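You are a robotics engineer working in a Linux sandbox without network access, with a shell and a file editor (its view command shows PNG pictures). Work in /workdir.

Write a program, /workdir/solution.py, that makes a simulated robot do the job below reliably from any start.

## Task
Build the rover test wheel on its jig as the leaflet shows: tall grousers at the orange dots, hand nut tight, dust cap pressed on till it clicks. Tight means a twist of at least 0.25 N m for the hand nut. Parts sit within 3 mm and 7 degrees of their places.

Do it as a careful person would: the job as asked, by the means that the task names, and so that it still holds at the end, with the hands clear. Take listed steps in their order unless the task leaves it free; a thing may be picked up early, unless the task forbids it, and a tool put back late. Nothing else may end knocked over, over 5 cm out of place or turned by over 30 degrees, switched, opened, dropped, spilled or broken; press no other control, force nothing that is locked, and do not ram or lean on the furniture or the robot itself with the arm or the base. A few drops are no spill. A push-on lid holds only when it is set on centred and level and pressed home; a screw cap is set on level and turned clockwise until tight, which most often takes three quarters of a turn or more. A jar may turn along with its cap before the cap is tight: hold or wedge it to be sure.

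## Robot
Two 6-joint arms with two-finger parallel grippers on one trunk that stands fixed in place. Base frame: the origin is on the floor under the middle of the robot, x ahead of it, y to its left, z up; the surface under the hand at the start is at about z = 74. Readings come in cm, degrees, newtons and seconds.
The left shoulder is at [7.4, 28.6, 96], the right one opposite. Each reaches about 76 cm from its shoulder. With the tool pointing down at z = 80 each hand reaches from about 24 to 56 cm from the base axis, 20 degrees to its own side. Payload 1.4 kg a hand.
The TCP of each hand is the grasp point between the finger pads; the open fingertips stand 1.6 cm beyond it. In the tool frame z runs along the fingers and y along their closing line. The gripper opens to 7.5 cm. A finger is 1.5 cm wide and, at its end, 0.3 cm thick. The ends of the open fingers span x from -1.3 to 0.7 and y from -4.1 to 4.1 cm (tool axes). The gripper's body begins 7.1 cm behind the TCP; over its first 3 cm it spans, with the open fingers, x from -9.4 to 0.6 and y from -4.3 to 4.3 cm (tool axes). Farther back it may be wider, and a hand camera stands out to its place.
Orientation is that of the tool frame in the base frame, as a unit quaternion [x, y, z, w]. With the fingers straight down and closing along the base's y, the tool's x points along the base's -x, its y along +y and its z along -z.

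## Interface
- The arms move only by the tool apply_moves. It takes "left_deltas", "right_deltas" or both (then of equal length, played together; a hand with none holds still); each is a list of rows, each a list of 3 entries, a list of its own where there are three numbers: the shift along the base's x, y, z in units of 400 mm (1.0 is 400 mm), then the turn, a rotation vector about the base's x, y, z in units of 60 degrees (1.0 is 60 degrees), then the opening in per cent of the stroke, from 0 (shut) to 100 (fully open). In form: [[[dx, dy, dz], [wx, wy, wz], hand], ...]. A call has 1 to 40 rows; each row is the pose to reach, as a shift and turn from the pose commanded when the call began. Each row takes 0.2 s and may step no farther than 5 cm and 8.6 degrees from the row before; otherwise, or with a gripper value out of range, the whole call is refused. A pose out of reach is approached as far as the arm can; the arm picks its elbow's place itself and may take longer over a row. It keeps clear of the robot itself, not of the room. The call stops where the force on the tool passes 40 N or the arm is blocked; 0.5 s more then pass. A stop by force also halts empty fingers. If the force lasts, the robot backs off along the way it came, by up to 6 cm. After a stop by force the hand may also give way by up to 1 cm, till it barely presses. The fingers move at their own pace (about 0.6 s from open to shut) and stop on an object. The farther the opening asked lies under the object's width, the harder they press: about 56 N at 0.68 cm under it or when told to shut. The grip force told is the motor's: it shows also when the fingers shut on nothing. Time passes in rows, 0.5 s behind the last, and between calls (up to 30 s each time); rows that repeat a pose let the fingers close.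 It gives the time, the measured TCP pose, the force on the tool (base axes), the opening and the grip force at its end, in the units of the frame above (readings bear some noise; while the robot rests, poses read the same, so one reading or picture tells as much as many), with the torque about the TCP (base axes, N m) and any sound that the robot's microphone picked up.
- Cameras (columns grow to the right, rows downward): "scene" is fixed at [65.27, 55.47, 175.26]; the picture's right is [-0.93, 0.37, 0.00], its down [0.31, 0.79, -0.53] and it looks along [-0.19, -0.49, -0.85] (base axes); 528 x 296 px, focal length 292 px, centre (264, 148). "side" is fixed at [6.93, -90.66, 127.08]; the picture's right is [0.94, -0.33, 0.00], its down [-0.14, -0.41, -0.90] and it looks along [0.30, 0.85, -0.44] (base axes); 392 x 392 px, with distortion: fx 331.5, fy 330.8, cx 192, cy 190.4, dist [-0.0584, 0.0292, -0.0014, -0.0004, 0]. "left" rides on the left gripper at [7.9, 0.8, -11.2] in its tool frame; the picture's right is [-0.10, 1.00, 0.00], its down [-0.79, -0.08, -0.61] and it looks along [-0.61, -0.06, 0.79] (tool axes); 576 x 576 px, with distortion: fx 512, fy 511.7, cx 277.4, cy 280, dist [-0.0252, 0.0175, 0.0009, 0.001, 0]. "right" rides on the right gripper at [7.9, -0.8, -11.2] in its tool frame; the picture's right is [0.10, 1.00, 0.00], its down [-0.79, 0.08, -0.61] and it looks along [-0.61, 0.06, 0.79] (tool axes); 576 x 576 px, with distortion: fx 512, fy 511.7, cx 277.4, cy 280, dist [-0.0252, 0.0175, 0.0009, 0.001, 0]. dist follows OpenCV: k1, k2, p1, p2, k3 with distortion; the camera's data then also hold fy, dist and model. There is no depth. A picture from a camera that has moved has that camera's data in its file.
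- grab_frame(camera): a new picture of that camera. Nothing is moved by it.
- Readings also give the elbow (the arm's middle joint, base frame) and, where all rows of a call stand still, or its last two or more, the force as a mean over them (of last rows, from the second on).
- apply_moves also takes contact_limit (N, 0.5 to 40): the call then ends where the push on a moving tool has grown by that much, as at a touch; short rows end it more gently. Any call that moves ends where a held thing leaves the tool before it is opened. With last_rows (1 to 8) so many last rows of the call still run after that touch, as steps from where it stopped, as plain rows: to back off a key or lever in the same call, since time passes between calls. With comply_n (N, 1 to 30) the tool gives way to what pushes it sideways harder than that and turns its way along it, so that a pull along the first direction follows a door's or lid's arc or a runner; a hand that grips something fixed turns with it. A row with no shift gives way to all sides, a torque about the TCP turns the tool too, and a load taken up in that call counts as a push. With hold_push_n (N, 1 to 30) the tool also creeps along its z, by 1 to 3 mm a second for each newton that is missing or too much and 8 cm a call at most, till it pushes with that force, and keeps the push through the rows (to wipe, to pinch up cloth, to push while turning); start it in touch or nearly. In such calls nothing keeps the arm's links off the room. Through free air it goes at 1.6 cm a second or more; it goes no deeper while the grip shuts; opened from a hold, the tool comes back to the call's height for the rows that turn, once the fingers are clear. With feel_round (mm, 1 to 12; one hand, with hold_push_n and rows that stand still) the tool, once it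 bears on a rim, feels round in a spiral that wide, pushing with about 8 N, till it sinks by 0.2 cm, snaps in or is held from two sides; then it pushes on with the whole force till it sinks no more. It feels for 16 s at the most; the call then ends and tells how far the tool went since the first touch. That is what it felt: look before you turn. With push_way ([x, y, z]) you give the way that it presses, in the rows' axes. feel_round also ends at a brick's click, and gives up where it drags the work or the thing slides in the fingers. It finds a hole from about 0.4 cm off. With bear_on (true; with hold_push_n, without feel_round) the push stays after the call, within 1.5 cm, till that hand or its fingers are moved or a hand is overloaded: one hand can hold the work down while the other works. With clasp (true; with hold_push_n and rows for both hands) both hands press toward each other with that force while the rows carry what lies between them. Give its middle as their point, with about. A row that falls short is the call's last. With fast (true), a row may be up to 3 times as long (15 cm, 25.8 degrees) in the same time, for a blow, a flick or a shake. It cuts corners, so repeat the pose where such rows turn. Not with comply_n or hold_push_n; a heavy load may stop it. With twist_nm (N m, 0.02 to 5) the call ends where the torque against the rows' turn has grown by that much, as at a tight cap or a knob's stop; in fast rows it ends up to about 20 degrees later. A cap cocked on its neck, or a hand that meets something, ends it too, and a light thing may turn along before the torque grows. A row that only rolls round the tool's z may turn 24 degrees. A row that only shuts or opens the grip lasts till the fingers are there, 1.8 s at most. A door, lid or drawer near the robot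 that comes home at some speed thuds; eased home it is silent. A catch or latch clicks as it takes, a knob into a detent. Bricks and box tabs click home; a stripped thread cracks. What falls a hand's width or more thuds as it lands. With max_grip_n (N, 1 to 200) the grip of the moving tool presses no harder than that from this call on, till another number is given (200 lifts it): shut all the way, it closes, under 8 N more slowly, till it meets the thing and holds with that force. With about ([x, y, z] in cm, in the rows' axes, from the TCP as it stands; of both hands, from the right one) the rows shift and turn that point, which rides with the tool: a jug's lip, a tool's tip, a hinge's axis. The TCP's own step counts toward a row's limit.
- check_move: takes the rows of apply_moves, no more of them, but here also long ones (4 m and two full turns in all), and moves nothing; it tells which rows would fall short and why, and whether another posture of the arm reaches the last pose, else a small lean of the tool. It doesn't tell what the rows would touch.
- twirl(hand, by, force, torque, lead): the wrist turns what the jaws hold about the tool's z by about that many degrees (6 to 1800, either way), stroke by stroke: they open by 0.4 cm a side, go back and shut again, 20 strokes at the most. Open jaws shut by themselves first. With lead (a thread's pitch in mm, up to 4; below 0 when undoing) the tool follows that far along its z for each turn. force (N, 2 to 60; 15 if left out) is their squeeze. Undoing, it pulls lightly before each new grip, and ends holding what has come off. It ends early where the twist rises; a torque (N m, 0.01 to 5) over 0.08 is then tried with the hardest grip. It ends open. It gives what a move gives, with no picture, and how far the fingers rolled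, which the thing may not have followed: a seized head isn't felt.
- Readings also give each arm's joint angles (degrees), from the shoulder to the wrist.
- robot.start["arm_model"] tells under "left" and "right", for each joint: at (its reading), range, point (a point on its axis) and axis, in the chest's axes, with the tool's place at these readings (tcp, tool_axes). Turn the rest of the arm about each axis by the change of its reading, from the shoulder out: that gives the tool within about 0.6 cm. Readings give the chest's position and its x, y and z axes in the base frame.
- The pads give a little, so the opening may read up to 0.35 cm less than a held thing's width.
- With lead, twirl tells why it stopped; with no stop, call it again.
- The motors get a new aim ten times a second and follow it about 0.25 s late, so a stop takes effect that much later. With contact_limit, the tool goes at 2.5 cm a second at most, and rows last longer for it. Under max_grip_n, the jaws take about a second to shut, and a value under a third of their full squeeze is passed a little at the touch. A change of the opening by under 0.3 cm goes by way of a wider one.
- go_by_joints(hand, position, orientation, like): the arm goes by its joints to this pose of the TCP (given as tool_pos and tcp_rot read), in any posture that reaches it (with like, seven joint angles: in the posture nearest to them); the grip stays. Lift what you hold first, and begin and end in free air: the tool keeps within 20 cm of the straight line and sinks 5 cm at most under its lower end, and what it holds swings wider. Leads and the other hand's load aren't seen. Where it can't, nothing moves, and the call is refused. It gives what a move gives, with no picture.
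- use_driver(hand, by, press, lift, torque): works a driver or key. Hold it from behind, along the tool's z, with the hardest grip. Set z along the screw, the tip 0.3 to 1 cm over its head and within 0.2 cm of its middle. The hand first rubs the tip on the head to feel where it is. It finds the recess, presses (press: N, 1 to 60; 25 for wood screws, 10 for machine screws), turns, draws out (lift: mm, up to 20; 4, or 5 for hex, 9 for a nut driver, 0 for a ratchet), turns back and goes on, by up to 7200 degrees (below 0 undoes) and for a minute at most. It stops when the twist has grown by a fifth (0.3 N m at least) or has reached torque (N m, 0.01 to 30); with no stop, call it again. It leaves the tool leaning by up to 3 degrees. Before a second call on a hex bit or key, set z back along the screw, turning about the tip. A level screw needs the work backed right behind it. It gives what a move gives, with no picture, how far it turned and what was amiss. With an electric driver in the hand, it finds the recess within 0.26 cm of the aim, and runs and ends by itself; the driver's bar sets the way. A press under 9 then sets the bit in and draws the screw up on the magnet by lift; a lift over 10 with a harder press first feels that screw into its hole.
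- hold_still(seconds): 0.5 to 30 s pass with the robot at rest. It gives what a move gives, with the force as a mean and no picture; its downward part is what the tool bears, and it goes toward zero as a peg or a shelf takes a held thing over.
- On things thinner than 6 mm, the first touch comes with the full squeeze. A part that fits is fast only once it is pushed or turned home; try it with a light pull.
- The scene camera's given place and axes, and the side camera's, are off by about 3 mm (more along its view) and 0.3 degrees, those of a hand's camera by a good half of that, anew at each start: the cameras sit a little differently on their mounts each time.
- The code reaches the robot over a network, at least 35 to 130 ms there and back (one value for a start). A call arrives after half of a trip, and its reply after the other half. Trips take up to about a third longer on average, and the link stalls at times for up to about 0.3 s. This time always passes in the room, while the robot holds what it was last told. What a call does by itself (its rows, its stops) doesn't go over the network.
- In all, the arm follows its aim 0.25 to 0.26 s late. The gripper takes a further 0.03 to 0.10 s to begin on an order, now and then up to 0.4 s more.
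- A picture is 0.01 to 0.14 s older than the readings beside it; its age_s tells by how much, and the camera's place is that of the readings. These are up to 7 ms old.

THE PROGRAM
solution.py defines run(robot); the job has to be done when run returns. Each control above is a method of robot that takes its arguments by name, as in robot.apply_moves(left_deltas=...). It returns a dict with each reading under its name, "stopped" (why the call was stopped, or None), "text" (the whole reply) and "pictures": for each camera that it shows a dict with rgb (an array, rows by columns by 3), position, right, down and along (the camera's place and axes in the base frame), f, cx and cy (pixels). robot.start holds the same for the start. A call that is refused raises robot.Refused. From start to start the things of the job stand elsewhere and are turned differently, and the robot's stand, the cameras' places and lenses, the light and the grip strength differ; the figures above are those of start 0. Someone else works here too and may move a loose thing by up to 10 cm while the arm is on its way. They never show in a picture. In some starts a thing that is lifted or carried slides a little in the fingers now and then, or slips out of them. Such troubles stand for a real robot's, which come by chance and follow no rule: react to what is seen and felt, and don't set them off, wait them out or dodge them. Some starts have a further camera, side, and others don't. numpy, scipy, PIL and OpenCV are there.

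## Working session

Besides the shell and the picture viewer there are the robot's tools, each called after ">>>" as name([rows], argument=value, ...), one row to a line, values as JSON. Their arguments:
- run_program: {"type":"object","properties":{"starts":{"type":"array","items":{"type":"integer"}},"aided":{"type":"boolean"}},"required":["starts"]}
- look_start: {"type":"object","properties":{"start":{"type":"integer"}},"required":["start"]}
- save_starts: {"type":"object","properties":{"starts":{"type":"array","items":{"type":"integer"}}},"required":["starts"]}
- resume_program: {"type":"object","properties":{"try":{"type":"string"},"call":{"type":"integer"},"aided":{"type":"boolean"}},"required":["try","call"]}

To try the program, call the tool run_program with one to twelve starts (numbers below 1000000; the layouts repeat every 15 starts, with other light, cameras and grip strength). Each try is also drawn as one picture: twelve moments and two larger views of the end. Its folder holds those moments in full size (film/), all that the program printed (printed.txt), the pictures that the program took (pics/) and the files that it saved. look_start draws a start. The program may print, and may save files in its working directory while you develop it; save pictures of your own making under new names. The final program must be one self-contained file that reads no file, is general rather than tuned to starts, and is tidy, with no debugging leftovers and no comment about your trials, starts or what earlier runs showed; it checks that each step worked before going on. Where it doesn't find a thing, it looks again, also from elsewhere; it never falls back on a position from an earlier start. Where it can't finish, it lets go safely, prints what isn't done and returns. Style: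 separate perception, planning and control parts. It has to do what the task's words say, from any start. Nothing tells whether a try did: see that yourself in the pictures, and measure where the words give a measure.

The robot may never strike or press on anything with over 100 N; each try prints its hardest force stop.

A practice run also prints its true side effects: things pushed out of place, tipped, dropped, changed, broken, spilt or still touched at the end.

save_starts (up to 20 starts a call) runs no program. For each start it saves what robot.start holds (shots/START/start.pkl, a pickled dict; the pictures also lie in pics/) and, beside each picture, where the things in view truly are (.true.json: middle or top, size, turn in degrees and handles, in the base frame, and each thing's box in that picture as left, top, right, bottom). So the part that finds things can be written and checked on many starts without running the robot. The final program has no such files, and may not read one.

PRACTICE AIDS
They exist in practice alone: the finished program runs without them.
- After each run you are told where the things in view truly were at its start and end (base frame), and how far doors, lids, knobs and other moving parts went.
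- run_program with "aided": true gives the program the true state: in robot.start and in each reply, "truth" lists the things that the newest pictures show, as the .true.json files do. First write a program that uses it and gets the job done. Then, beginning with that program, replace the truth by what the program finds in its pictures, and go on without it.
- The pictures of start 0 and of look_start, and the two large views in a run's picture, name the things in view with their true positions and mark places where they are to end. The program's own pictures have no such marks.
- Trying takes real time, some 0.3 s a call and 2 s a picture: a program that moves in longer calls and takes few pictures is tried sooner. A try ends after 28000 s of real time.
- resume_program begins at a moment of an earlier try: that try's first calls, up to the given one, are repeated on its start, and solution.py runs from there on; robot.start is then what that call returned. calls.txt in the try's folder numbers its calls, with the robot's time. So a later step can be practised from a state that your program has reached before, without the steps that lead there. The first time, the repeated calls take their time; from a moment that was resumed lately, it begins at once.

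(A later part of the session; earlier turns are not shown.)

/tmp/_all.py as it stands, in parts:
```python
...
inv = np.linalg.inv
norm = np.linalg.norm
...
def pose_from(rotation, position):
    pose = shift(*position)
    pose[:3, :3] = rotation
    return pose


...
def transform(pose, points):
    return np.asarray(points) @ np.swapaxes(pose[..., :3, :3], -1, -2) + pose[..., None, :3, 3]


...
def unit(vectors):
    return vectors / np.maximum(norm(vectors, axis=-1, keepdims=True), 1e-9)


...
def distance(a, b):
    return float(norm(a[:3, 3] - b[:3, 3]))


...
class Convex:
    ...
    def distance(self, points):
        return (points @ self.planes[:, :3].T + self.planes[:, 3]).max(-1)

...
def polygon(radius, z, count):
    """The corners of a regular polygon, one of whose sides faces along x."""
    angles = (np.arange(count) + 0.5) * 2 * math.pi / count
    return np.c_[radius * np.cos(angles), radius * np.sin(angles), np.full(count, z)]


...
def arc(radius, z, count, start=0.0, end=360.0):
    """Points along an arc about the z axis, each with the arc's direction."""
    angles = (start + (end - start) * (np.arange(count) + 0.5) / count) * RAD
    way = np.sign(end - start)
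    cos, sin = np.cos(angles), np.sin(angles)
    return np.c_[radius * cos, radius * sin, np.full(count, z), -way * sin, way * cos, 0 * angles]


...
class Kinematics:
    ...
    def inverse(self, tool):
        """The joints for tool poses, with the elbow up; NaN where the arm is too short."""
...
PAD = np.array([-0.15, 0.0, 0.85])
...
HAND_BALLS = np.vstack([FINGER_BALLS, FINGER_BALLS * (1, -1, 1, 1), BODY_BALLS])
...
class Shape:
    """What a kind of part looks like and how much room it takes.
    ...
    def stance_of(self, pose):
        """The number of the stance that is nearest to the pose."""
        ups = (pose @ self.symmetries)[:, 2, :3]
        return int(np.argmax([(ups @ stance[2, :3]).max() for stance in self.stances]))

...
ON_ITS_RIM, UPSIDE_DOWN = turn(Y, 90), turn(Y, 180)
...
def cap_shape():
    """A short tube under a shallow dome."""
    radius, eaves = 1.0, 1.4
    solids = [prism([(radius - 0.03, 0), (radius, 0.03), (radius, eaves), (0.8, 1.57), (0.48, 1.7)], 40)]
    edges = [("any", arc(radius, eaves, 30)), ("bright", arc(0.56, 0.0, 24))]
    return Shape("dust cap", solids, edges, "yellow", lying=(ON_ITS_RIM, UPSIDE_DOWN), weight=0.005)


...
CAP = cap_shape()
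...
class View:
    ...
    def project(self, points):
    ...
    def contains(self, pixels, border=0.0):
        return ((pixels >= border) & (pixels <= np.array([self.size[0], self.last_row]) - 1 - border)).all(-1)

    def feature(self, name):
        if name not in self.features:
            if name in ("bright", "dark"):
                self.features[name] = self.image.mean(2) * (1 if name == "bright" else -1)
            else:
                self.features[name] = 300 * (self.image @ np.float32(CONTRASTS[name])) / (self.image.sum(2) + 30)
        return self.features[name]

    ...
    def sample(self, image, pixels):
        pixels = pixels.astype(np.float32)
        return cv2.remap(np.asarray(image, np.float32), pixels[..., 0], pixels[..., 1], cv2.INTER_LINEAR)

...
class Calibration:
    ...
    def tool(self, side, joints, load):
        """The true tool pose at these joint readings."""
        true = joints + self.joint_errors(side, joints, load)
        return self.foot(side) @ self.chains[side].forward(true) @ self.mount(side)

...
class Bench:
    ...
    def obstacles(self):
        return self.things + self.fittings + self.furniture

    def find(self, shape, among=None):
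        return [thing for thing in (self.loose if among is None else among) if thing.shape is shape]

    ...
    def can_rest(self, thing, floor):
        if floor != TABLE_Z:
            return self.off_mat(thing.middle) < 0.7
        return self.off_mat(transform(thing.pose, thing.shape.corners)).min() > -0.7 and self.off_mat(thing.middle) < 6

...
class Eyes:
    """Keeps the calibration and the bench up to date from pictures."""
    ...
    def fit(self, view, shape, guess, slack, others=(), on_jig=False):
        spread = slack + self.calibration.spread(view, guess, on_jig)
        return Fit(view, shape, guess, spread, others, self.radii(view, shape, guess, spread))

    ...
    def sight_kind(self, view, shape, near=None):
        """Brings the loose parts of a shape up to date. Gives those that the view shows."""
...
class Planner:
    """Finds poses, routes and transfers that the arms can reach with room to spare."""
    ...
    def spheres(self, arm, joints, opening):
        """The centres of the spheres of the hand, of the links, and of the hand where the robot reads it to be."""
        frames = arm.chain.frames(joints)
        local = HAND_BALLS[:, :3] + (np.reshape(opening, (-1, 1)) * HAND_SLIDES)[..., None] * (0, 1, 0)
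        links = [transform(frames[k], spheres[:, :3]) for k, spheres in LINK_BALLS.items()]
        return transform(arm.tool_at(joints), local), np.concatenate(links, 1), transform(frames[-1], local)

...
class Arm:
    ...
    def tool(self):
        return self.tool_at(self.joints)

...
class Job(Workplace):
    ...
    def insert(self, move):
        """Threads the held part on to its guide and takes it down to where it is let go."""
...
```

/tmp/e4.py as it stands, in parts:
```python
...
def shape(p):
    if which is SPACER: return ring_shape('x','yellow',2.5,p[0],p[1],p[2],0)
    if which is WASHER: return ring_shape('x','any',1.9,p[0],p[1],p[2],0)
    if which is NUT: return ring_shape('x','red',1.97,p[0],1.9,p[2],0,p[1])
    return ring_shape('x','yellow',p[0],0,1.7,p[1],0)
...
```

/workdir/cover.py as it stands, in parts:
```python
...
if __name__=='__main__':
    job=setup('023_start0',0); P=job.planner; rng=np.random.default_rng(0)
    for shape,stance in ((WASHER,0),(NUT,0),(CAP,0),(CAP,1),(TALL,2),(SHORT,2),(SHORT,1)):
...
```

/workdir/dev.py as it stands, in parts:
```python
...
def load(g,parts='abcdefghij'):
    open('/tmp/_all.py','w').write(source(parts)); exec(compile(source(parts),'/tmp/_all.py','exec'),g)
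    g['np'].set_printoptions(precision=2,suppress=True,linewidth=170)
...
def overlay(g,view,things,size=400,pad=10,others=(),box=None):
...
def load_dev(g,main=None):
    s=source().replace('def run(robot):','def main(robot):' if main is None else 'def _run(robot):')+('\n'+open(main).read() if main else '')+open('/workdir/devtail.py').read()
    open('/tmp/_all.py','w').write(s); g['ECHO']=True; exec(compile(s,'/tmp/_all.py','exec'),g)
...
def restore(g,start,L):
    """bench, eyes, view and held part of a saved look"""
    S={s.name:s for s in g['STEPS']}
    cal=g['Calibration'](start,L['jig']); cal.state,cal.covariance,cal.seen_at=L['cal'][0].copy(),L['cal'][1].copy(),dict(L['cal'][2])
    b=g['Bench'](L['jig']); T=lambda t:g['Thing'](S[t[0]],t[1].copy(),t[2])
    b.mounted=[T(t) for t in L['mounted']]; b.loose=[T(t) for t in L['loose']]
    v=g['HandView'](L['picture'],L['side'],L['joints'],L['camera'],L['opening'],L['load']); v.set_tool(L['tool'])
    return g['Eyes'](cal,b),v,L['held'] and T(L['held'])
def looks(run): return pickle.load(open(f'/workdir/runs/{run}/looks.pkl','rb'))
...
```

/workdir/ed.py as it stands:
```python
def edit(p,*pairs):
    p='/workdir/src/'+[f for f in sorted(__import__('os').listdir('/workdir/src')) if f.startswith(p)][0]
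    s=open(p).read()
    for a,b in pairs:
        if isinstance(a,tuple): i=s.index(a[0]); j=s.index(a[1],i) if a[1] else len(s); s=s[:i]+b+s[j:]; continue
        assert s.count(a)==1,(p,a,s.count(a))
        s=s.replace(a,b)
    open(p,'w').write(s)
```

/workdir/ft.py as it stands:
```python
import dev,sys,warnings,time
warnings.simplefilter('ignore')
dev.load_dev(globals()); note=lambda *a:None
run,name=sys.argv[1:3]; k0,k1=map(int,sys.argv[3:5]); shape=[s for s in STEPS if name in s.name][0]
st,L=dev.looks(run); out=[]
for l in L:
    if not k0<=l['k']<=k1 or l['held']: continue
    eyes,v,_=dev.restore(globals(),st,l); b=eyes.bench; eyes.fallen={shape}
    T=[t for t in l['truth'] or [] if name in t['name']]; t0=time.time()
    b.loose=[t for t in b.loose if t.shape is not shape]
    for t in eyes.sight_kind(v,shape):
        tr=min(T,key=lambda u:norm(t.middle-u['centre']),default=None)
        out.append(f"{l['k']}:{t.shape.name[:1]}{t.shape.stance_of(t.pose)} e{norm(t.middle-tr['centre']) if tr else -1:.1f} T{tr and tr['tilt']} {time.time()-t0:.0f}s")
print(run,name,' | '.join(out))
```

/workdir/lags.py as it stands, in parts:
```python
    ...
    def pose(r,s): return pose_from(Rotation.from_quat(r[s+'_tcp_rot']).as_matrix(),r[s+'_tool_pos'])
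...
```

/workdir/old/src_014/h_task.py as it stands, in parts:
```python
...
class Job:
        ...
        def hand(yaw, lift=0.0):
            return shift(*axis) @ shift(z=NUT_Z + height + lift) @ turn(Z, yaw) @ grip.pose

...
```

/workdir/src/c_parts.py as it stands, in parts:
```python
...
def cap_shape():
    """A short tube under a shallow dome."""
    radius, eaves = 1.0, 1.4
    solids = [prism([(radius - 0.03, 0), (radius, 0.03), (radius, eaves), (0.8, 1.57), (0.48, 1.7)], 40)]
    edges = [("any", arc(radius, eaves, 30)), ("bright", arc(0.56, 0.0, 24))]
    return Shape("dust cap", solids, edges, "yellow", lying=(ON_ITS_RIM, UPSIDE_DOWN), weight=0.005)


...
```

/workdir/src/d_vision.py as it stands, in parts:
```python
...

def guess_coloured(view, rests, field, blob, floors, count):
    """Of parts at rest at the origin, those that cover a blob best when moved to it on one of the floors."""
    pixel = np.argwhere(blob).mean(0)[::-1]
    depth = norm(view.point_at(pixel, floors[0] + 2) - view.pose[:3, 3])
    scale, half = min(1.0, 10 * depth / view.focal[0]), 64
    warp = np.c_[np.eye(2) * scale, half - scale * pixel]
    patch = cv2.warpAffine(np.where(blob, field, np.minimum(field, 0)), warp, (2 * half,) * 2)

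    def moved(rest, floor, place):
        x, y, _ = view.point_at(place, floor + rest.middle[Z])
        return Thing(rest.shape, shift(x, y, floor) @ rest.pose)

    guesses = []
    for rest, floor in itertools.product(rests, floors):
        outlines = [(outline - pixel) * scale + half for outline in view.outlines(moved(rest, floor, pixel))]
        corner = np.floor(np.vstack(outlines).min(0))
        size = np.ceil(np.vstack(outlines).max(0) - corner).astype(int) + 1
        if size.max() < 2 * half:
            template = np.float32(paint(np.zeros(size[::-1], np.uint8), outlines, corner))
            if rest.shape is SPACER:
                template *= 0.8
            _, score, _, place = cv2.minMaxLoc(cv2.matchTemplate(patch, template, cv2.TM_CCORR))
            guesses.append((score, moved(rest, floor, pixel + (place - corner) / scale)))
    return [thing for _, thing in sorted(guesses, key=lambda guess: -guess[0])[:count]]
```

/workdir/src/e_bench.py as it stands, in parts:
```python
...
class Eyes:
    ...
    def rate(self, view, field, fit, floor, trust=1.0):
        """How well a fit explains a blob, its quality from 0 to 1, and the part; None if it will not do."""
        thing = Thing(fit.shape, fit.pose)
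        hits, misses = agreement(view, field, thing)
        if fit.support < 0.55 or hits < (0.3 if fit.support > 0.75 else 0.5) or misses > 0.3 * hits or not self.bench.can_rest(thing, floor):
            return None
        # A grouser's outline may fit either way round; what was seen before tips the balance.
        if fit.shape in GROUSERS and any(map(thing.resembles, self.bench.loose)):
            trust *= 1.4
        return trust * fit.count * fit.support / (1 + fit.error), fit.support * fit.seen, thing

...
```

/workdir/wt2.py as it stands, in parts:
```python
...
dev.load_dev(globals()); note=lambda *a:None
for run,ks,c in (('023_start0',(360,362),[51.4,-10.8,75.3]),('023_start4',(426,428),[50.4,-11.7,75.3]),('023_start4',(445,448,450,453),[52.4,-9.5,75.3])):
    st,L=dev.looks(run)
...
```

```bash
cd /workdir && time python ft.py 025_start11 cap 570 956
```

```text
025_start11 cap 572:d0 e0.3 T0 0s | 584:d2 e0.2 T180 0s | 586:d0 e0.3 T180 0s | 629:d0 e0.3 T180 0s | 679:d0 e0.3 T180 0s | 725:d2 e0.2 T180 1s | 773:d0 e0.2 T180 0s | 819:d0 e0.3 T180 0s | 868:d0 e0.3 T180 0s | 913:d0 e0.4 T180 0s
real	0m4.812s
user	0m5.774s
sys	0m0.321s
```

```bash
cd /workdir && cat > /tmp/capview.py <<'E'
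import sys; sys.path.insert(0,'/workdir')
import dev,warnings
warnings.simplefilter('ignore')
dev.load_dev(globals()); note=lambda *a:None
ims=[]
for run,ks in (('025_start11',(572,584,586,629,679,773)),('025_start4',range(655,680))):
  st,L=dev.looks(run)
  for l in L:
    if l['k'] not in ks or l['held'] or len(ims)>=8: continue
    eyes,v,_=dev.restore(globals(),st,l); b=eyes.bench; eyes.fallen={CAP}
    b.loose=[t for t in b.loose if t.shape is not CAP]
    ts=[t for t in eyes.sight_kind(v,CAP) if t.shape is CAP]
    if not ts: continue
    ims.append(dev.overlay(globals(),v,[],300,box=(*v.project([ts[0].middle])[0],60)))
while len(ims)%4: ims.append(ims[0]*0)
cv2.imwrite('/tmp/sheet.png',np.vstack([np.hstack(ims[i:i+4]) for i in range(0,len(ims),4)]))
E
python /tmp/capview.py
```

```text
(no output)
```

View /tmp/sheet.png

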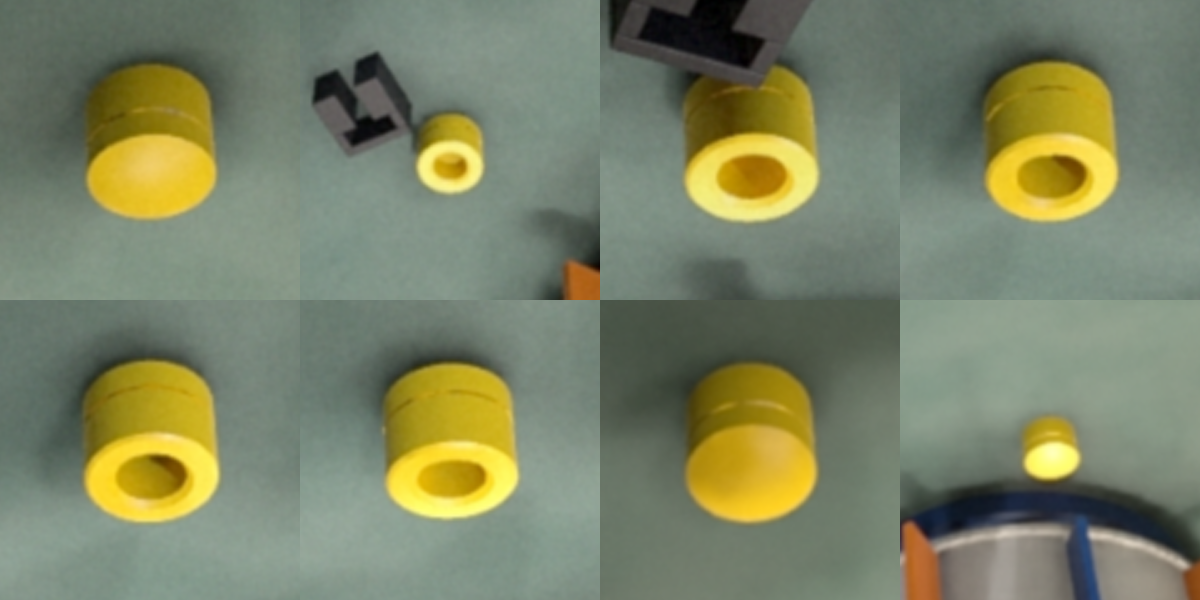

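```bash
cd /workdir && cat > /tmp/capfit.py <<'E'
import sys; sys.path.insert(0,'/workdir')
import dev,warnings
warnings.simplefilter('ignore')
dev.load_dev(globals()); note=lambda *a:None
ims=[]
orig=Eyes.rate
def rate(self,view,field,fit,floor,trust=1.0):
    r=orig(self,view,field,fit,floor,trust)
    if r and fit.shape is CAP:
        s=CAP.stance_of(fit.pose)
        if s not in B or r[0]>B[s][0]: B[s]=(r[0],fit.count,fit.support,fit.error,r[2])
    return r
Eyes.rate=rate
for run,ks in (('025_start11',(572,586,629,679,773)),('025_start4',range(655,680))):
  st,L=dev.looks(run)
  for l in L:
    if l['k'] not in ks or l['held'] or len(ims)>=12: continue
    eyes,v,_=dev.restore(globals(),st,l); b=eyes.bench; eyes.fallen={CAP}
    b.loose=[t for t in b.loose if t.shape is not CAP]; B={}
    ts=[t for t in eyes.sight_kind(v,CAP) if t.shape is CAP]
    if not ts: continue
    print(l['k'],{s:np.round(x[:4],2).tolist() for s,x in B.items()})
    for s in (0,2): ims.append(dev.overlay(globals(),v,[B[s][4]] if s in B else [],300,box=(*v.project([ts[0].middle])[0],45)))
while len(ims)%4: ims.append(ims[0]*0)
cv2.imwrite('/tmp/sheet.png',np.vstack([np.hstack(ims[i:i+4]) for i in range(0,len(ims),4)]))
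E
python /tmp/capfit.py
```

```text
572 {0: [77.29, 91.0, 0.98, 0.15], 1: [28.79, 63.0, 0.68, 0.48], 2: [52.01, 79.0, 0.76, 0.15]}
586 {0: [69.8, 81.0, 1.0, 0.16], 1: [27.83, 53.0, 0.73, 0.38], 2: [48.64, 71.0, 0.85, 0.23]}
629 {0: [78.11, 93.0, 0.98, 0.17], 1: [44.69, 75.0, 0.8, 0.34], 2: [62.73, 91.0, 0.86, 0.25]}
679 {0: [79.91, 95.0, 0.99, 0.18], 1: [41.93, 73.0, 0.77, 0.34], 2: [68.91, 93.0, 0.87, 0.17]}
773 {0: [70.32, 87.0, 0.96, 0.18], 1: [17.72, 54.0, 0.57, 0.75], 2: [62.99, 89.0, 0.85, 0.2]}
660 {0: [80.53, 92.0, 0.99, 0.13], 1: [35.79, 68.0, 0.65, 0.23], 2: [52.94, 81.0, 0.78, 0.19]}
```

View /tmp/sheet.png

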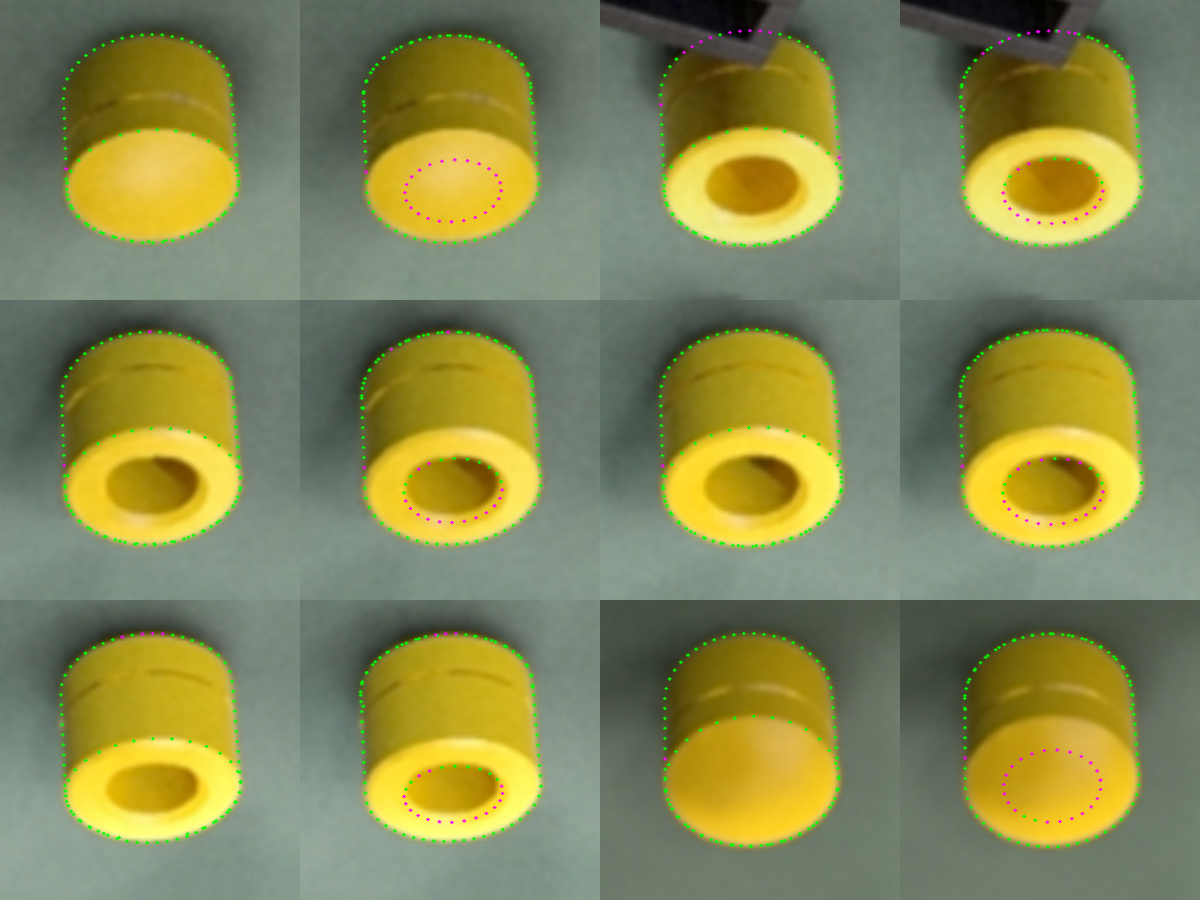

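```bash
cd /workdir && cat > /tmp/caphole.py <<'E'
import sys; sys.path.insert(0,'/workdir')
import dev,warnings
warnings.simplefilter('ignore')
dev.load_dev(globals()); note=lambda *a:None
def step(view,cap):
    facing=unit(view.pose[:3,3]-cap.middle)@cap.pose[:3,Z]
    z=1.5 if facing>0 else 0.0
    rings=np.array([transform(cap.pose,polygon(r,z,16)) for r in (0.05,0.3,0.75)])
    a,b,c=view.sample(view.feature("bright"),view.project(rings))
    return round(float(facing),2), round(float(np.median(np.abs(c-b)/c)),2), round(float(np.median((c-b)/c)),2)
for run in ('025_start11','025_start4','021_start31','021_start38','023_start0','023_start2','023_start4','023_start6'):
  st,L=dev.looks(run); out=[]
  for l in L:
    if l['held'] : continue
    if not any(t[0]=='dust cap' for t in l['loose']) and not (run=='025_start11' and l['k']>570): continue
    eyes,v,_=dev.restore(globals(),st,l); b=eyes.bench
    cs=b.find(CAP)
    if cs and not (v.contains(v.project([cs[0].middle]),10)[0] and norm(cs[0].middle-v.pose[:3,3])<36): continue
    eyes.fallen={CAP}
    b.loose=[t for t in b.loose if t.shape is not CAP]
    for t in eyes.sight_kind(v,CAP):
        if t.shape is CAP:
            T=[u for u in l['truth'] or [] if 'cap' in u['name']]
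            out.append(f"{l['k']}:s{CAP.stance_of(t.pose)} T{T and T[0]['tilt']} d{norm(t.middle-v.pose[:3,3]):.0f} {step(v,t)}")
  print(run,' | '.join(out[-9:]))
E
time python /tmp/caphole.py
```

```text
025_start11 584:s2 T180 d40 (-0.79, 0.45, 0.45) | 586:s0 T180 d20 (0.64, 0.5, 0.5) | 629:s0 T180 d21 (0.65, 0.46, 0.46) | 679:s0 T180 d20 (0.65, 0.44, 0.44) | 725:s2 T180 d21 (-0.54, 0.58, 0.58) | 773:s0 T180 d20 (0.57, 0.34, 0.34) | 819:s0 T180 d21 (0.67, 0.39, 0.39) | 868:s0 T180 d20 (0.58, 0.34, 0.34) | 913:s0 T180 d21 (0.53, 0.55, 0.55)
025_start4 310:s0 T0 d27 (0.59, 0.03, -0.03) | 503:s0 T0 d36 (0.89, 0.08, -0.08) | 660:s0 T0 d21 (0.73, 0.09, 0.08) | 674:s0 T0 d21 (0.56, 0.07, -0.07)
021_start31 162:s0 T0 d28 (0.66, 0.04, -0.04) | 294:s0 T0 d27 (0.66, 0.04, -0.04) | 490:s0 T0 d21 (0.65, 0.06, -0.06)
021_start38 52:s0 T0 d21 (0.63, 0.03, -0.03) | 99:s0 T0 d29 (0.65, 0.03, -0.03) | 210:s0 T0 d29 (0.42, 0.03, -0.03) | 249:s0 T0 d31 (0.7, 0.04, -0.04) | 475:s0 T0 d21 (0.74, 0.04, -0.02)
023_start0 51:s0 T0 d34 (0.4, 0.02, -0.02) | 140:s0 T0 d32 (0.65, 0.03, -0.03) | 158:s0 T0 d34 (0.64, 0.04, -0.04) | 174:s0 T0 d29 (0.85, 0.09, -0.09) | 300:s0 T0 d30 (0.83, 0.06, -0.06) | 505:s0 T0 d21 (0.73, 0.06, -0.02)
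023_start2 63:s0 T0 d35 (0.92, 0.09, -0.09) | 137:s0 T0 d25 (0.53, 0.04, -0.04) | 152:s0 T0 d25 (0.53, 0.05, -0.04) | 468:s0 T0 d21 (0.58, 0.05, -0.03)
023_start4 191:s0 T0 d20 (0.81, 0.1, -0.1) | 204:s0 T0 d26 (0.51, 0.07, -0.07) | 210:s0 T0 d22 (0.61, 0.13, 0.03) | 223:s0 T0 d29 (0.47, 0.04, -0.04) | 242:s0 T0 d29 (0.7, 0.03, -0.03) | 299:s0 T0 d24 (0.65, 0.03, -0.03) | 377:s0 T0 d28 (0.84, 0.05, -0.05) | 453:s0 T0 d35 (0.9, 0.11, -0.11) | 546:s0 T0 d21 (0.73, 0.03, -0.03)
023_start6 119:s0 T0 d35 (0.92, 0.06, -0.06) | 121:s0 T0 d35 (0.59, 0.04, -0.04) | 155:s0 T0 d31 (0.57, 0.02, -0.02) | 174:s0 T0 d34 (0.67, 0.04, -0.04) | 189:s0 T0 d28 (0.79, 0.07, -0.07) | 204:s0 T0 d31 (0.79, 0.04, -0.04) | 206:s0 T0 d31 (0.61, 0.03, -0.03) | 366:s0 T0 d35 (0.9, 0.07, -0.07) | 609:s0 T0 d21 (0.65, 0.06, -0.06)
real	1m0.231s
user	1m6.828s
sys	0m1.322s
```

```bash
cd /workdir && python - <<'E'
from ed import edit
edit('c',('''    edges = [("any", arc(radius, eaves, 30)), ("bright", arc(0.56, 0.0, 24))]
    return Shape("dust cap", solids, edges, "yellow", lying=(ON_ITS_RIM, UPSIDE_DOWN), weight=0.005)''',
'''    edges = [("any", arc(radius, eaves, 30))]
    return Shape("dust cap", solids, edges, "yellow", lying=(ON_ITS_RIM, UPSIDE_DOWN), weight=0.005)'''))
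edit('d',('''def guess_coloured(view,''','''def right_way_round(view, cap):
    """Whether the end of a cap that faces the camera looks as it should: only the open end is dark in the middle."""
    facing = unit(view.pose[:3, 3] - cap.middle) @ cap.pose[:3, Z]
    rings = np.array([polygon(radius, 1.5 if facing > 0 else 0.0, 16) for radius in (0.3, 0.75)])
    middle, rim = view.sample(view.feature("bright"), view.project(transform(cap.pose, rings)))
    return abs(facing) < 0.3 or (np.median(middle / (rim + 1)) < 0.8) == (facing < 0)


def guess_coloured(view,'''))
edit('e',('''        if fit.support < 0.55 or hits < (0.3 if fit.support > 0.75 else 0.5) or misses > 0.3 * hits or not self.bench.can_rest(thing, floor):
            return None
''','''        coloured = hits >= (0.3 if fit.support > 0.75 else 0.5) and misses <= 0.3 * hits
        if fit.support < 0.55 or not coloured or not self.bench.can_rest(thing, floor):
            return None
        if fit.shape is CAP and CAP in self.fallen and not right_way_round(view, thing):
            trust *= 0.5
'''))
E
python ft.py 025_start11 cap 570 956; python ft.py 025_start4 cap 300 680; python ft.py 023_start4 cap 190 550; cat calls.py; python calls.py 025_start11 left 343 351
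```

```text
025_start11 cap 572:d0 e0.3 T0 0s | 584:d2 e0.2 T180 0s | 586:d2 e0.1 T180 0s | 629:d2 e0.1 T180 0s | 679:d2 e0.2 T180 0s | 725:d2 e0.3 T180 1s | 773:d2 e0.2 T180 0s | 819:d2 e0.2 T180 0s | 868:d2 e0.2 T180 0s | 913:d2 e0.2 T180 0s
025_start4 cap 310:d0 e0.3 T0 0s | 361:d0 e0.2 T0 0s | 372:d0 e0.2 T0 0s | 454:d0 e0.3 T0 0s | 459:d0 e0.1 T0 1s | 465:d0 e0.2 T0 0s | 469:d0 e0.2 T0 0s | 471:d0 e0.2 T0 0s | 488:d0 e0.2 T0 0s | 494:d0 e0.2 T0 0s | 499:d0 e0.1 T0 0s | 503:d0 e0.2 T0 0s | 557:d0 e0.3 T0 0s | 660:d0 e0.3 T0 0s | 672:d0 e0.2 T0 0s | 674:d0 e0.3 T0 1s
023_start4 cap 191:d0 e0.4 T0 1s | 204:d0 e0.2 T0 0s | 210:d0 e0.3 T0 0s | 223:d0 e0.3 T0 1s | 242:d0 e0.3 T0 0s | 289:d0 e0.3 T0 0s | 294:d0 e0.2 T0 0s | 296:d0 e0.3 T0 0s | 299:d0 e0.3 T0 0s | 377:d0 e0.3 T0 0s | 413:d0 e0.2 T0 1s | 426:d0 e0.3 T0 0s | 453:d0 e0.2 T0 0s | 468:d0 e0.2 T0 0s | 546:d0 e0.3 T0 0s
import pickle,sys,numpy as np
st,L=pickle.load(open(f'/workdir/runs/{sys.argv[1]}/log.pkl','rb')); side=sys.argv[2]; what=sys.argv[5] if len(sys.argv)>5 else None
for k in range(int(sys.argv[3]),int(sys.argv[4])+1):
    n,kw,r=L[k-1]; T=[t for t in r.get('truth') or [] if what and what in t['name']]
    if n=='grab_frame': print(k,'look',[(t['centre'],t['yaw'],t['tilt']) for t in T]); continue
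    rows=kw.get(side+'_deltas')
    if not rows: print(k,n,'other'); continue
    print(k,'t%.1f'%r['time'],len(rows),'rows w%.0f'%rows[-1][2],{a:b for a,b in kw.items() if 'deltas' not in a},r[side+'_tool_pos'],'F',r[side+'_ft_force'],'T',r[side+'_ft_torque'],'w',r[side+'_grip_width'],r[side+'_grip_force'],(r['stopped'] or '')[11:60])
343 t757.8 18 rows w39 {} [42.52, -1.19, 83.17] F [-2.5, 0.8, 1.2] T [0.04, 0.04, 0.03] w 2.9 0.0 
344 t758.8 1 rows w0 {'max_grip_n': 200} [42.52, -1.21, 83.14] F [-1.6, 0.2, 0.5] T [0.0, 0.03, 0.01] w 1.3 57.2 
345 t760.0 3 rows w0 {} [39.9, 0.68, 87.17] F [4.3, -1.8, -0.5] T [-0.03, -0.06, -0.01] w 1.3 57.2 
346 look []
347 t765.8 20 rows w0 {} [61.22, -2.28, 91.17] F [-5.8, 2.8, -3.1] T [0.04, 0.02, 0.03] w 1.3 57.0 row 20 (left hand): the arm was blocked (hand on 
348 t766.8 1 rows w0 {} [60.56, -1.74, 89.96] F [0.1, 0.0, -4.6] T [0.05, 0.04, 0.04] w 1.3 56.6 row 1 (left hand): the force on the tool passed i
349 t767.9 1 rows w0 {} [59.97, -1.29, 89.45] F [5.4, -3.2, -1.1] T [0.07, 0.06, -0.01] w 1.3 57.2 row 1 (left hand): the force on the tool passed i
350 t769.0 1 rows w0 {} [59.58, -0.89, 89.26] F [13.0, -7.1, 0.1] T [0.07, 0.04, 0.07] w 1.3 56.6 row 1 (left hand): the force on the tool passed i
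351 t772.7 14 rows w0 {'contact_limit': 15} [60.03, -1.19, 84.94] F [4.1, -2.3, 6.3] T [0.22, 0.1, 0.01] w 1.3 57.0 
```

```bash
cd /workdir && sed -n 378,402p runs/025_start11/notes.txt | cut -c1-220; cat devtail.py; cat m_near.py
```

```text
[331 t732 cpu171] TROUBLE injected
[335 t739 cpu172]     surprise 0.43
[335 t739 cpu172]   holders 0.98 207.00 [-0.01  0.01  0.01 -0.    0.    0.01]
[335 t739 cpu173] search [('short grouser', 1)]
[337 t743 cpu173]     surprise 1.35
[337 t743 cpu173]   holders 1.00 215.00 [-0.02  0.01  0.02 -0.01  0.    0.01]
[337 t743 cpu174] search [('short grouser', 1)]
[339 t748 cpu175]     surprise 2.22
[339 t748 cpu175]   holders 0.98 204.00 [-0.04  0.    0.03  0.    0.    0.01]
[339 t748 cpu175] search []
[339 t748 cpu175] snap 339
[341 t752 cpu175]     surprise 1.22
[341 t752 cpu175]   holders 1.00 85.00 [ 0.   -0.03 -0.03  0.   -0.   -0.01]
[341 t752 cpu176] pick left short grouser [44.88 -0.16 77.77] change [ 0.02  0.01 -0.03  0.22 -0.36 -0.06] cost 2.80 seat
[344 t759 cpu176]  miss [-0.02  0.15  0.1 ] width 1.30 1.40
[346 t760 cpu176]   held 0.95 108.00 [-0.13  0.04 -0.03  0.66 -1.14 -1.04]
[347 t766 cpu176] STOP stopped in row 20 (left hand): the arm was blocked (hand on something outside); the commanded pose is now the measured one []
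[347 t766 cpu176] TROUBLE the left arm was stopped: stopped in row 20 (left hand): the arm was blocked (hand on something outside); the commanded pose is now the measured one
[348 t767 cpu176] STOP stopped in row 1 (left hand): the force on the tool passed its limit at 40 N (the readings are from after the stop); the commanded pose is now the measured one []
[348 t767 cpu176] TROUBLE the left arm was stopped: stopped in row 1 (left hand): the force on the tool passed its limit at 40 N (the readings are from after the stop); the commanded pose is now the measured one
[349 t768 cpu176] STOP stopped in row 1 (left hand): the force on the tool passed its limit at 40 N (the readings are from after the stop); the commanded pose is now the measured one []
[349 t768 cpu176] TROUBLE the left arm was stopped: stopped in row 1 (left hand): the force on the tool passed its limit at 40 N (the readings are from after the stop); the commanded pose is now the measured one
[350 t769 cpu177] STOP stopped in row 1 (left hand): the force on the tool passed its limit at 40 N (the readings are from after the stop); the commanded pose is now the measured one []
[350 t769 cpu177] TROUBLE the left arm was stopped: stopped in row 1 (left hand): the force on the tool passed its limit at 40 N (the readings are from after the stop); the commanded pose is now the measured one
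[350 t769 cpu177] GIVE UP the left arm was stopped: stopped in row 1 (left hand): the force on the tool passed its limit at 40 N (the readings are from after the stop); the commanded pose is now the measured one


# ---------------------------------------------------------------- development only
import pickle, time, traceback
np.set_printoptions(precision=2, suppress=True, linewidth=170)
LOG = []
def note(*a):
    s = ' '.join(f'{x:.2f}' if isinstance(x, float) else str(x) for x in a)
    s = f'[{len(LOG)} t{LOG[-1][2].get("time", 0) if LOG else 0:.0f} cpu{time.process_time():.0f}] ' + s
    if globals().get('ECHO'): print(s)
    else: open('notes.txt', 'a').write(s + '\n')
class Logged:
    def __init__(s, robot):
        s.robot, s.start, s.Refused, s.t = robot, robot.start, robot.Refused, 0
    def __getattr__(s, name):
        def call(**kw):
            r = getattr(s.robot, name)(**kw); s.t = r.get('time', s.t)
            slim = dict(r, time=s.t, pictures={c: {k: v for k, v in p.items() if k != 'rgb'} for c, p in r.get('pictures', {}).items()})
            LOG.append((name, kw, slim))
            if r.get('stopped') or 'out of reach' in r['text']: note('STOP', r.get('stopped'), [l for l in r['text'].split('\n') if 'out of reach' in l][:1])
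            snd = [l for l in r['text'].split('\n') if any(w in l for w in ('sound', 'heard', 'click', 'thud', 'crack'))]
            if snd: note('SOUND', snd)
            return r
        return call
def truly(job, arm, goal):
    T = job.link.readings.get('truth')
    if not T: return
    sh = arm.held.shape; mine = transform(arm.tool @ arm.held.pose, [sh.middle])[0]; want = transform(goal, [sh.middle])[0]
    t = [t for t in T if sh.name in t['name']]
    if not t: return
    t = min(t, key=lambda t: norm(mine - t['centre'])); j = job.bench.jig.pose[:3, 3]
    hub = np.array([min((45.5, 50.5, 55.5), key=lambda x: abs(x - j[0])), min((-6.8, -1.8, 3.2, 8.2), key=lambda y: abs(y - j[1])), 75])
    rel = (t['centre'] - hub) - (mine - j)
    if sh in GROUSERS:
        d = [t for t in T if t['name'] == 'wheel drum']
        if not d: return
        a = d[0]['yaw'] + 18; a += 36 * round(wrap(math.degrees(math.atan2(*(want - j)[1::-1])) - a) / 36)
        rel = (t['centre'] - transform(shift(*d[0]['centre'][:2], 75) @ turn(Z, a), [(7.975 + sh.middle[0], 0, want[2] - 75)])[0]) - (mine - want)
    note('  TRUE-mine', goal[:3, :3].T @ rel, 'z', t['centre'][2], 'tilt', t['tilt'], 'cam', unit(goal[:3, :3].T @ (mine - (arm.tool @ arm.camera)[:3, 3])))
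SNAPS = {}
def snapshot(job):
    th = lambda t: t and (t.shape.name, t.pose.copy(), t.seat)
    c, b = job.calibration, job.bench
    SNAPS[len(LOG)] = dict(cal=(c.state.copy(), c.covariance.copy(), dict(c.seen_at)), mounted=[th(t) for t in b.mounted], loose=[th(t) for t in b.loose],
        empty={s.name: [STEPS[s].index(x) for x in v] for s, v in job.empty.items()},
        arms=[(a.command, a.aim, a.ways, a.camera, a.asked_opening, th(a.held), a.bearing) for a in job.arms])
def resumed(robot, run, call):
    start, _ = pickle.load(open(f'/workdir/runs/{run}/log.pkl', 'rb')); snap = pickle.load(open(f'/workdir/runs/{run}/snaps.pkl', 'rb'))[call]
    now, robot.start = robot.start, start
    job = Job(robot); job.link.readings.update(now)
    S = {s.name: s for s in STEPS}; T = lambda t: t and Thing(S[t[0]], t[1].copy(), t[2])
    c, b = job.calibration, job.bench
    c.state, c.covariance, c.seen_at = snap['cal']
    b.mounted, b.loose = [T(t) for t in snap['mounted']], [T(t) for t in snap['loose']]
    job.eyes.reseat(); job.empty = {S[n]: [STEPS[S[n]][k] for k in v] for n, v in snap['empty'].items()}
    for a, v in zip(job.arms, snap['arms']):
        a.command, a.aim, a.ways, a.camera, a.asked_opening, held, a.bearing = v; a.held = T(held)
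    return job
def hooked(pick):
    def call(job, move):
        snapshot(job); note('snap', len(LOG)); r = pick(job, move); snapshot(job); return r
    return call
Job.pick = hooked(Job.pick)
def run(robot):
    logged = Logged(robot)
    try: main(logged)
    except Exception: print(traceback.format_exc()[-900:]); note(traceback.format_exc())
    finally:
        if not globals().get('ECHO'): pickle.dump((logged.start, LOG), open('log.pkl', 'wb')); pickle.dump(SNAPS, open('snaps.pkl', 'wb'))
CHANCE = {SPACER: 0.0, DRUM: 0.0, TALL: 0.4, SHORT: 0.4, COVER: 0.0, WASHER: 1, NUT: 1, CAP: 1}
def main(robot):
    job = Job(robot)
    rng = np.random.default_rng(int(abs(robot.start['left_tool_pos'][0] * 100 + robot.start['right_tool_pos'][1] * 1000)))
    mount, count = Job.mount, {}
    def mount2(s, move):
        arm = move.arm; sh = arm.held.shape
        if rng.random() >= CHANCE[sh] or count.get(sh, 0) >= (2 if sh in GROUSERS else 1): return mount(s, move)
        seat = move.target.seat; jig = s.bench.jig.pose[:3, 3]
        tool = shift(z=seat.clear) @ s.bench.seat_pose(seat) @ move.twin @ inv(arm.held.pose)
        mid = transform(tool @ arm.held.pose, [sh.middle])[0]
        for _ in range(30):
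            a = rng.uniform(90, 270) * RAD; r = rng.uniform(10.3, 12.3)
            goal = shift(jig[0] + r * math.cos(a) - mid[0], jig[1] + r * math.sin(a) - mid[1], 0 if sh in GROUSERS else -3) @ tool
            if s.planner.room_at(arm, goal, arm.opening + 1) > 0.8: break
        else: return mount(s, move)
        count[sh] = count.get(sh, 0) + 1
        s.travel(arm, goal); arm.set_opening(arm.opening + 1.5); arm.held = None
        arm.link.call('grab_frame', camera='scene'); p = arm.tool[:3, 3]
        T = sorted([t for t in arm.link.readings['truth'] if sh.name in t['name']], key=lambda t: norm(p[:2] - t['centre'][:2]) + 50 * (abs(t['centre'][2] - 80.7) < 0.15 and t['tilt'] < 5))[:1]
        note('DROP', sh.name, p, [(t['centre'], t['tilt'], round(norm(jig[:2] - t['centre'][:2]), 1)) for t in T])
        raise Stopped('injected')
    Job.mount = mount2
    job.SEARCH_VIEWS = 12
    job.survey()
    for shape in STEPS:
        try:
            job.install(shape)
        except Trouble as e:
            note('GIVE UP', e); print('GIVE UP', e)
            if shape in (SPACER, DRUM, NUT): break
            job.withdraw()
        if shape is NUT:
            try: job.tighten()
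            except Trouble as e: note('GIVE UP', e)
    job.withdraw(); print(job.report())
```

```bash
cd /workdir && cat > /tmp/blk.py <<'E'
import sys; sys.path.insert(0,'/workdir')
import dev,warnings,pickle
warnings.simplefilter('ignore')
dev.load_dev(globals()); note=lambda *a:None
run='025_start11'
st,LOGS=pickle.load(open(f'/workdir/runs/{run}/log.pkl','rb'))
n,kw,r=LOGS[346]; print(r['text'][:900]); print(len(kw['left_deltas']))
_,L=dev.looks(run); l=[l for l in L if l['k']==346][0]
eyes,v,held=dev.restore(globals(),st,l); cal=eyes.calibration; b=eyes.bench
print('jig',b.jig.pose[:3,3])
ch=cal.chains['left']
P=lambda r:pose_from(Rotation.from_quat(r['left_tcp_rot']).as_matrix(),r['left_tool_pos'])
p0=P(LOGS[344][2])
class A:
    side='left'; chain=ch
    def tool_at(s,j): return cal.tool('left',j,(PAD,0))
a=A(); pl=Planner(b,[a])
def show(tag,p):
    j=ch.inverse(p); t=a.tool_at(j); hand,links,_=pl.spheres(a,j[None],1.3)
    out=[]
    for th in b.obstacles():
        d=th.shape.distance(transform(inv(th.pose),hand[0]))-HAND_BALLS[:,3]; k=d.argmin()
        e=th.shape.distance(transform(inv(th.pose),links[0]))-pl.LINK_RADII
        h=th.shape.distance(transform(inv(th.pose)@t@held.pose,held.shape.corners)).min()
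        if min(d[k],h,e[2:].min())<2.5: out.append(f"{th.shape.name[:6]} hand {d[k]:.1f}@{HAND_BALLS[k,:3].round(0)} link {e[2:].min():.1f} held {h:.1f}")
    print(tag,t[:3,3],'j',j.round(0),out)
for k,row in enumerate(kw['left_deltas']):
    p=pose_from(Rotation.from_rotvec(np.array(row[1])*60,degrees=True).as_matrix()@p0[:3,:3],p0[:3,3]+40*np.array(row[0]))
    if k>=9: show(k+1,p)
for k in range(346,350): show('read%d'%(k+1),P(LOGS[k][2]))
E
python /tmp/blk.py | cut -c1-260
```

```text
time: 765.8
left_tool_pos: [61.22, -2.28, 91.17]
left_tcp_rot: [0.267, 0.886, -0.133, 0.354]
left_ft_force: [-5.8, 2.8, -3.1]
left_ft_torque: [0.04, 0.02, 0.03]
left_grip_width: 1.3
left_grip_force: 57.0
left_joint angles: [28.9, 62.5, 0.0, 33.8, 39.6, 84.1, -2.2]
left_elbow: [28.2, 17.69, 108.19]
right_tool_pos: [33.74, -40.0, 104.45]
right_tcp_rot: [0.171, 0.976, -0.022, 0.132]
right_ft_force: [0.4, 0.1, 0.2]
right_ft_torque: [0.01, 0.0, -0.01]
right_grip_width: 4.49
right_grip_force: 0.1
right_joint angles: [-19.9, 2.1, 0.0, 87.0, 75.6, 89.9, 0.1]
right_elbow: [8.8, -31.0, 122.41]
left joints allow a turn about the tool's z of: [110.0, -120.0]
chest position: [0.01, -0.01, 96.0]
chest axes: [[1.0, 0.0, 0.0], [0.0, 1.0, 0.0], [0.0, 0.0, 1.0]]
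stops so far: 1
stopped in row 20 (left hand): the arm was blocked (hand on something outside); the commanded pose is now the measured one
20
jig [55.55  3.39 75.  ]
10 [59.38 -1.99 93.03] j [-31.  55. -52.  41.  -6.   2.] []
11 [60.78 -1.77 91.1 ] j [-30.  63. -62.  45.  -7.   2.] ['wheel  hand 5.9@[1. 0. 1.] link 17.9 held 2.0']
12 [61.36 -1.7  89.83] j [-29.  68. -71.  49.  -7.   3.] ['wheel  hand 4.6@[1. 0. 1.] link 16.0 held 0.7']
13 [61.36 -1.7  89.83] j [-29.  68. -71.  49.  -7.   3.] ['wheel  hand 4.6@[1. 0. 1.] link 16.0 held 0.7']
14 [61.36 -1.7  89.83] j [-29.  68. -71.  49.  -7.   3.] ['wheel  hand 4.6@[1. 0. 1.] link 16.0 held 0.7']
15 [61.64 -1.49 90.34] j [-29.  67. -69.  47.  -7.   3.] ['wheel  hand 5.1@[1. 0. 1.] link 16.5 held 1.2']
16 [61.75 -1.33 90.26] j [-29.  66. -67.  47.  -7.   3.] ['wheel  hand 5.0@[1. 0. 1.] link 16.7 held 1.2']
17 [61.85 -1.19 90.2 ] j [-29.  66. -66.  46.  -6.   3.] ['wheel  hand 5.0@[1. 0. 1.] link 16.8 held 1.1']
18 [61.93 -1.07 90.15] j [-29.  66. -66.  45.  -6.   3.] ['wheel  hand 4.9@[1. 0. 1.] link 16.9 held 1.0']
19 [61.97 -1.01 90.12] j [-29.  65. -65.  45.  -6.   3.] ['wheel  hand 4.9@[1. 0. 1.] link 17.0 held 1.0']
20 [61.99 -0.98 90.11] j [-29.  65. -65.  45.  -6.   3.] ['wheel  hand 4.9@[1. 0. 1.] link 17.0 held 1.0']
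read347 [61.63 -1.03 88.49] j [-29.  62. -56.  39.  -6.   2.] ['wheel  hand 3.3@[1. 0. 1.] link 18.0 held -0.5']
read348 [60.91 -0.45 87.45] j [-29.  63. -56.  42.  -6.   2.] ['wheel  hand 2.2@[1. 0. 1.] link 17.7 held -0.0']
read349 [60.29  0.03 87.05] j [-29.  63. -55.  43.  -6.   2.] ['jig hand 2.5@[-0.  1. -5.] link 15.5 held 3.3', 'wheel  hand 1.8@[1. 0. 1.] link 17.8 held -0.2']
read350 [59.87  0.44 86.95] j [-29.  63. -56.  45.  -6.   3.] ['jig hand 2.1@[-0. -1. -5.] link 15.4 held 2.6', 'wheel  hand 1.7@[1. 0. 1.] link 17.8 held 0.5']
```

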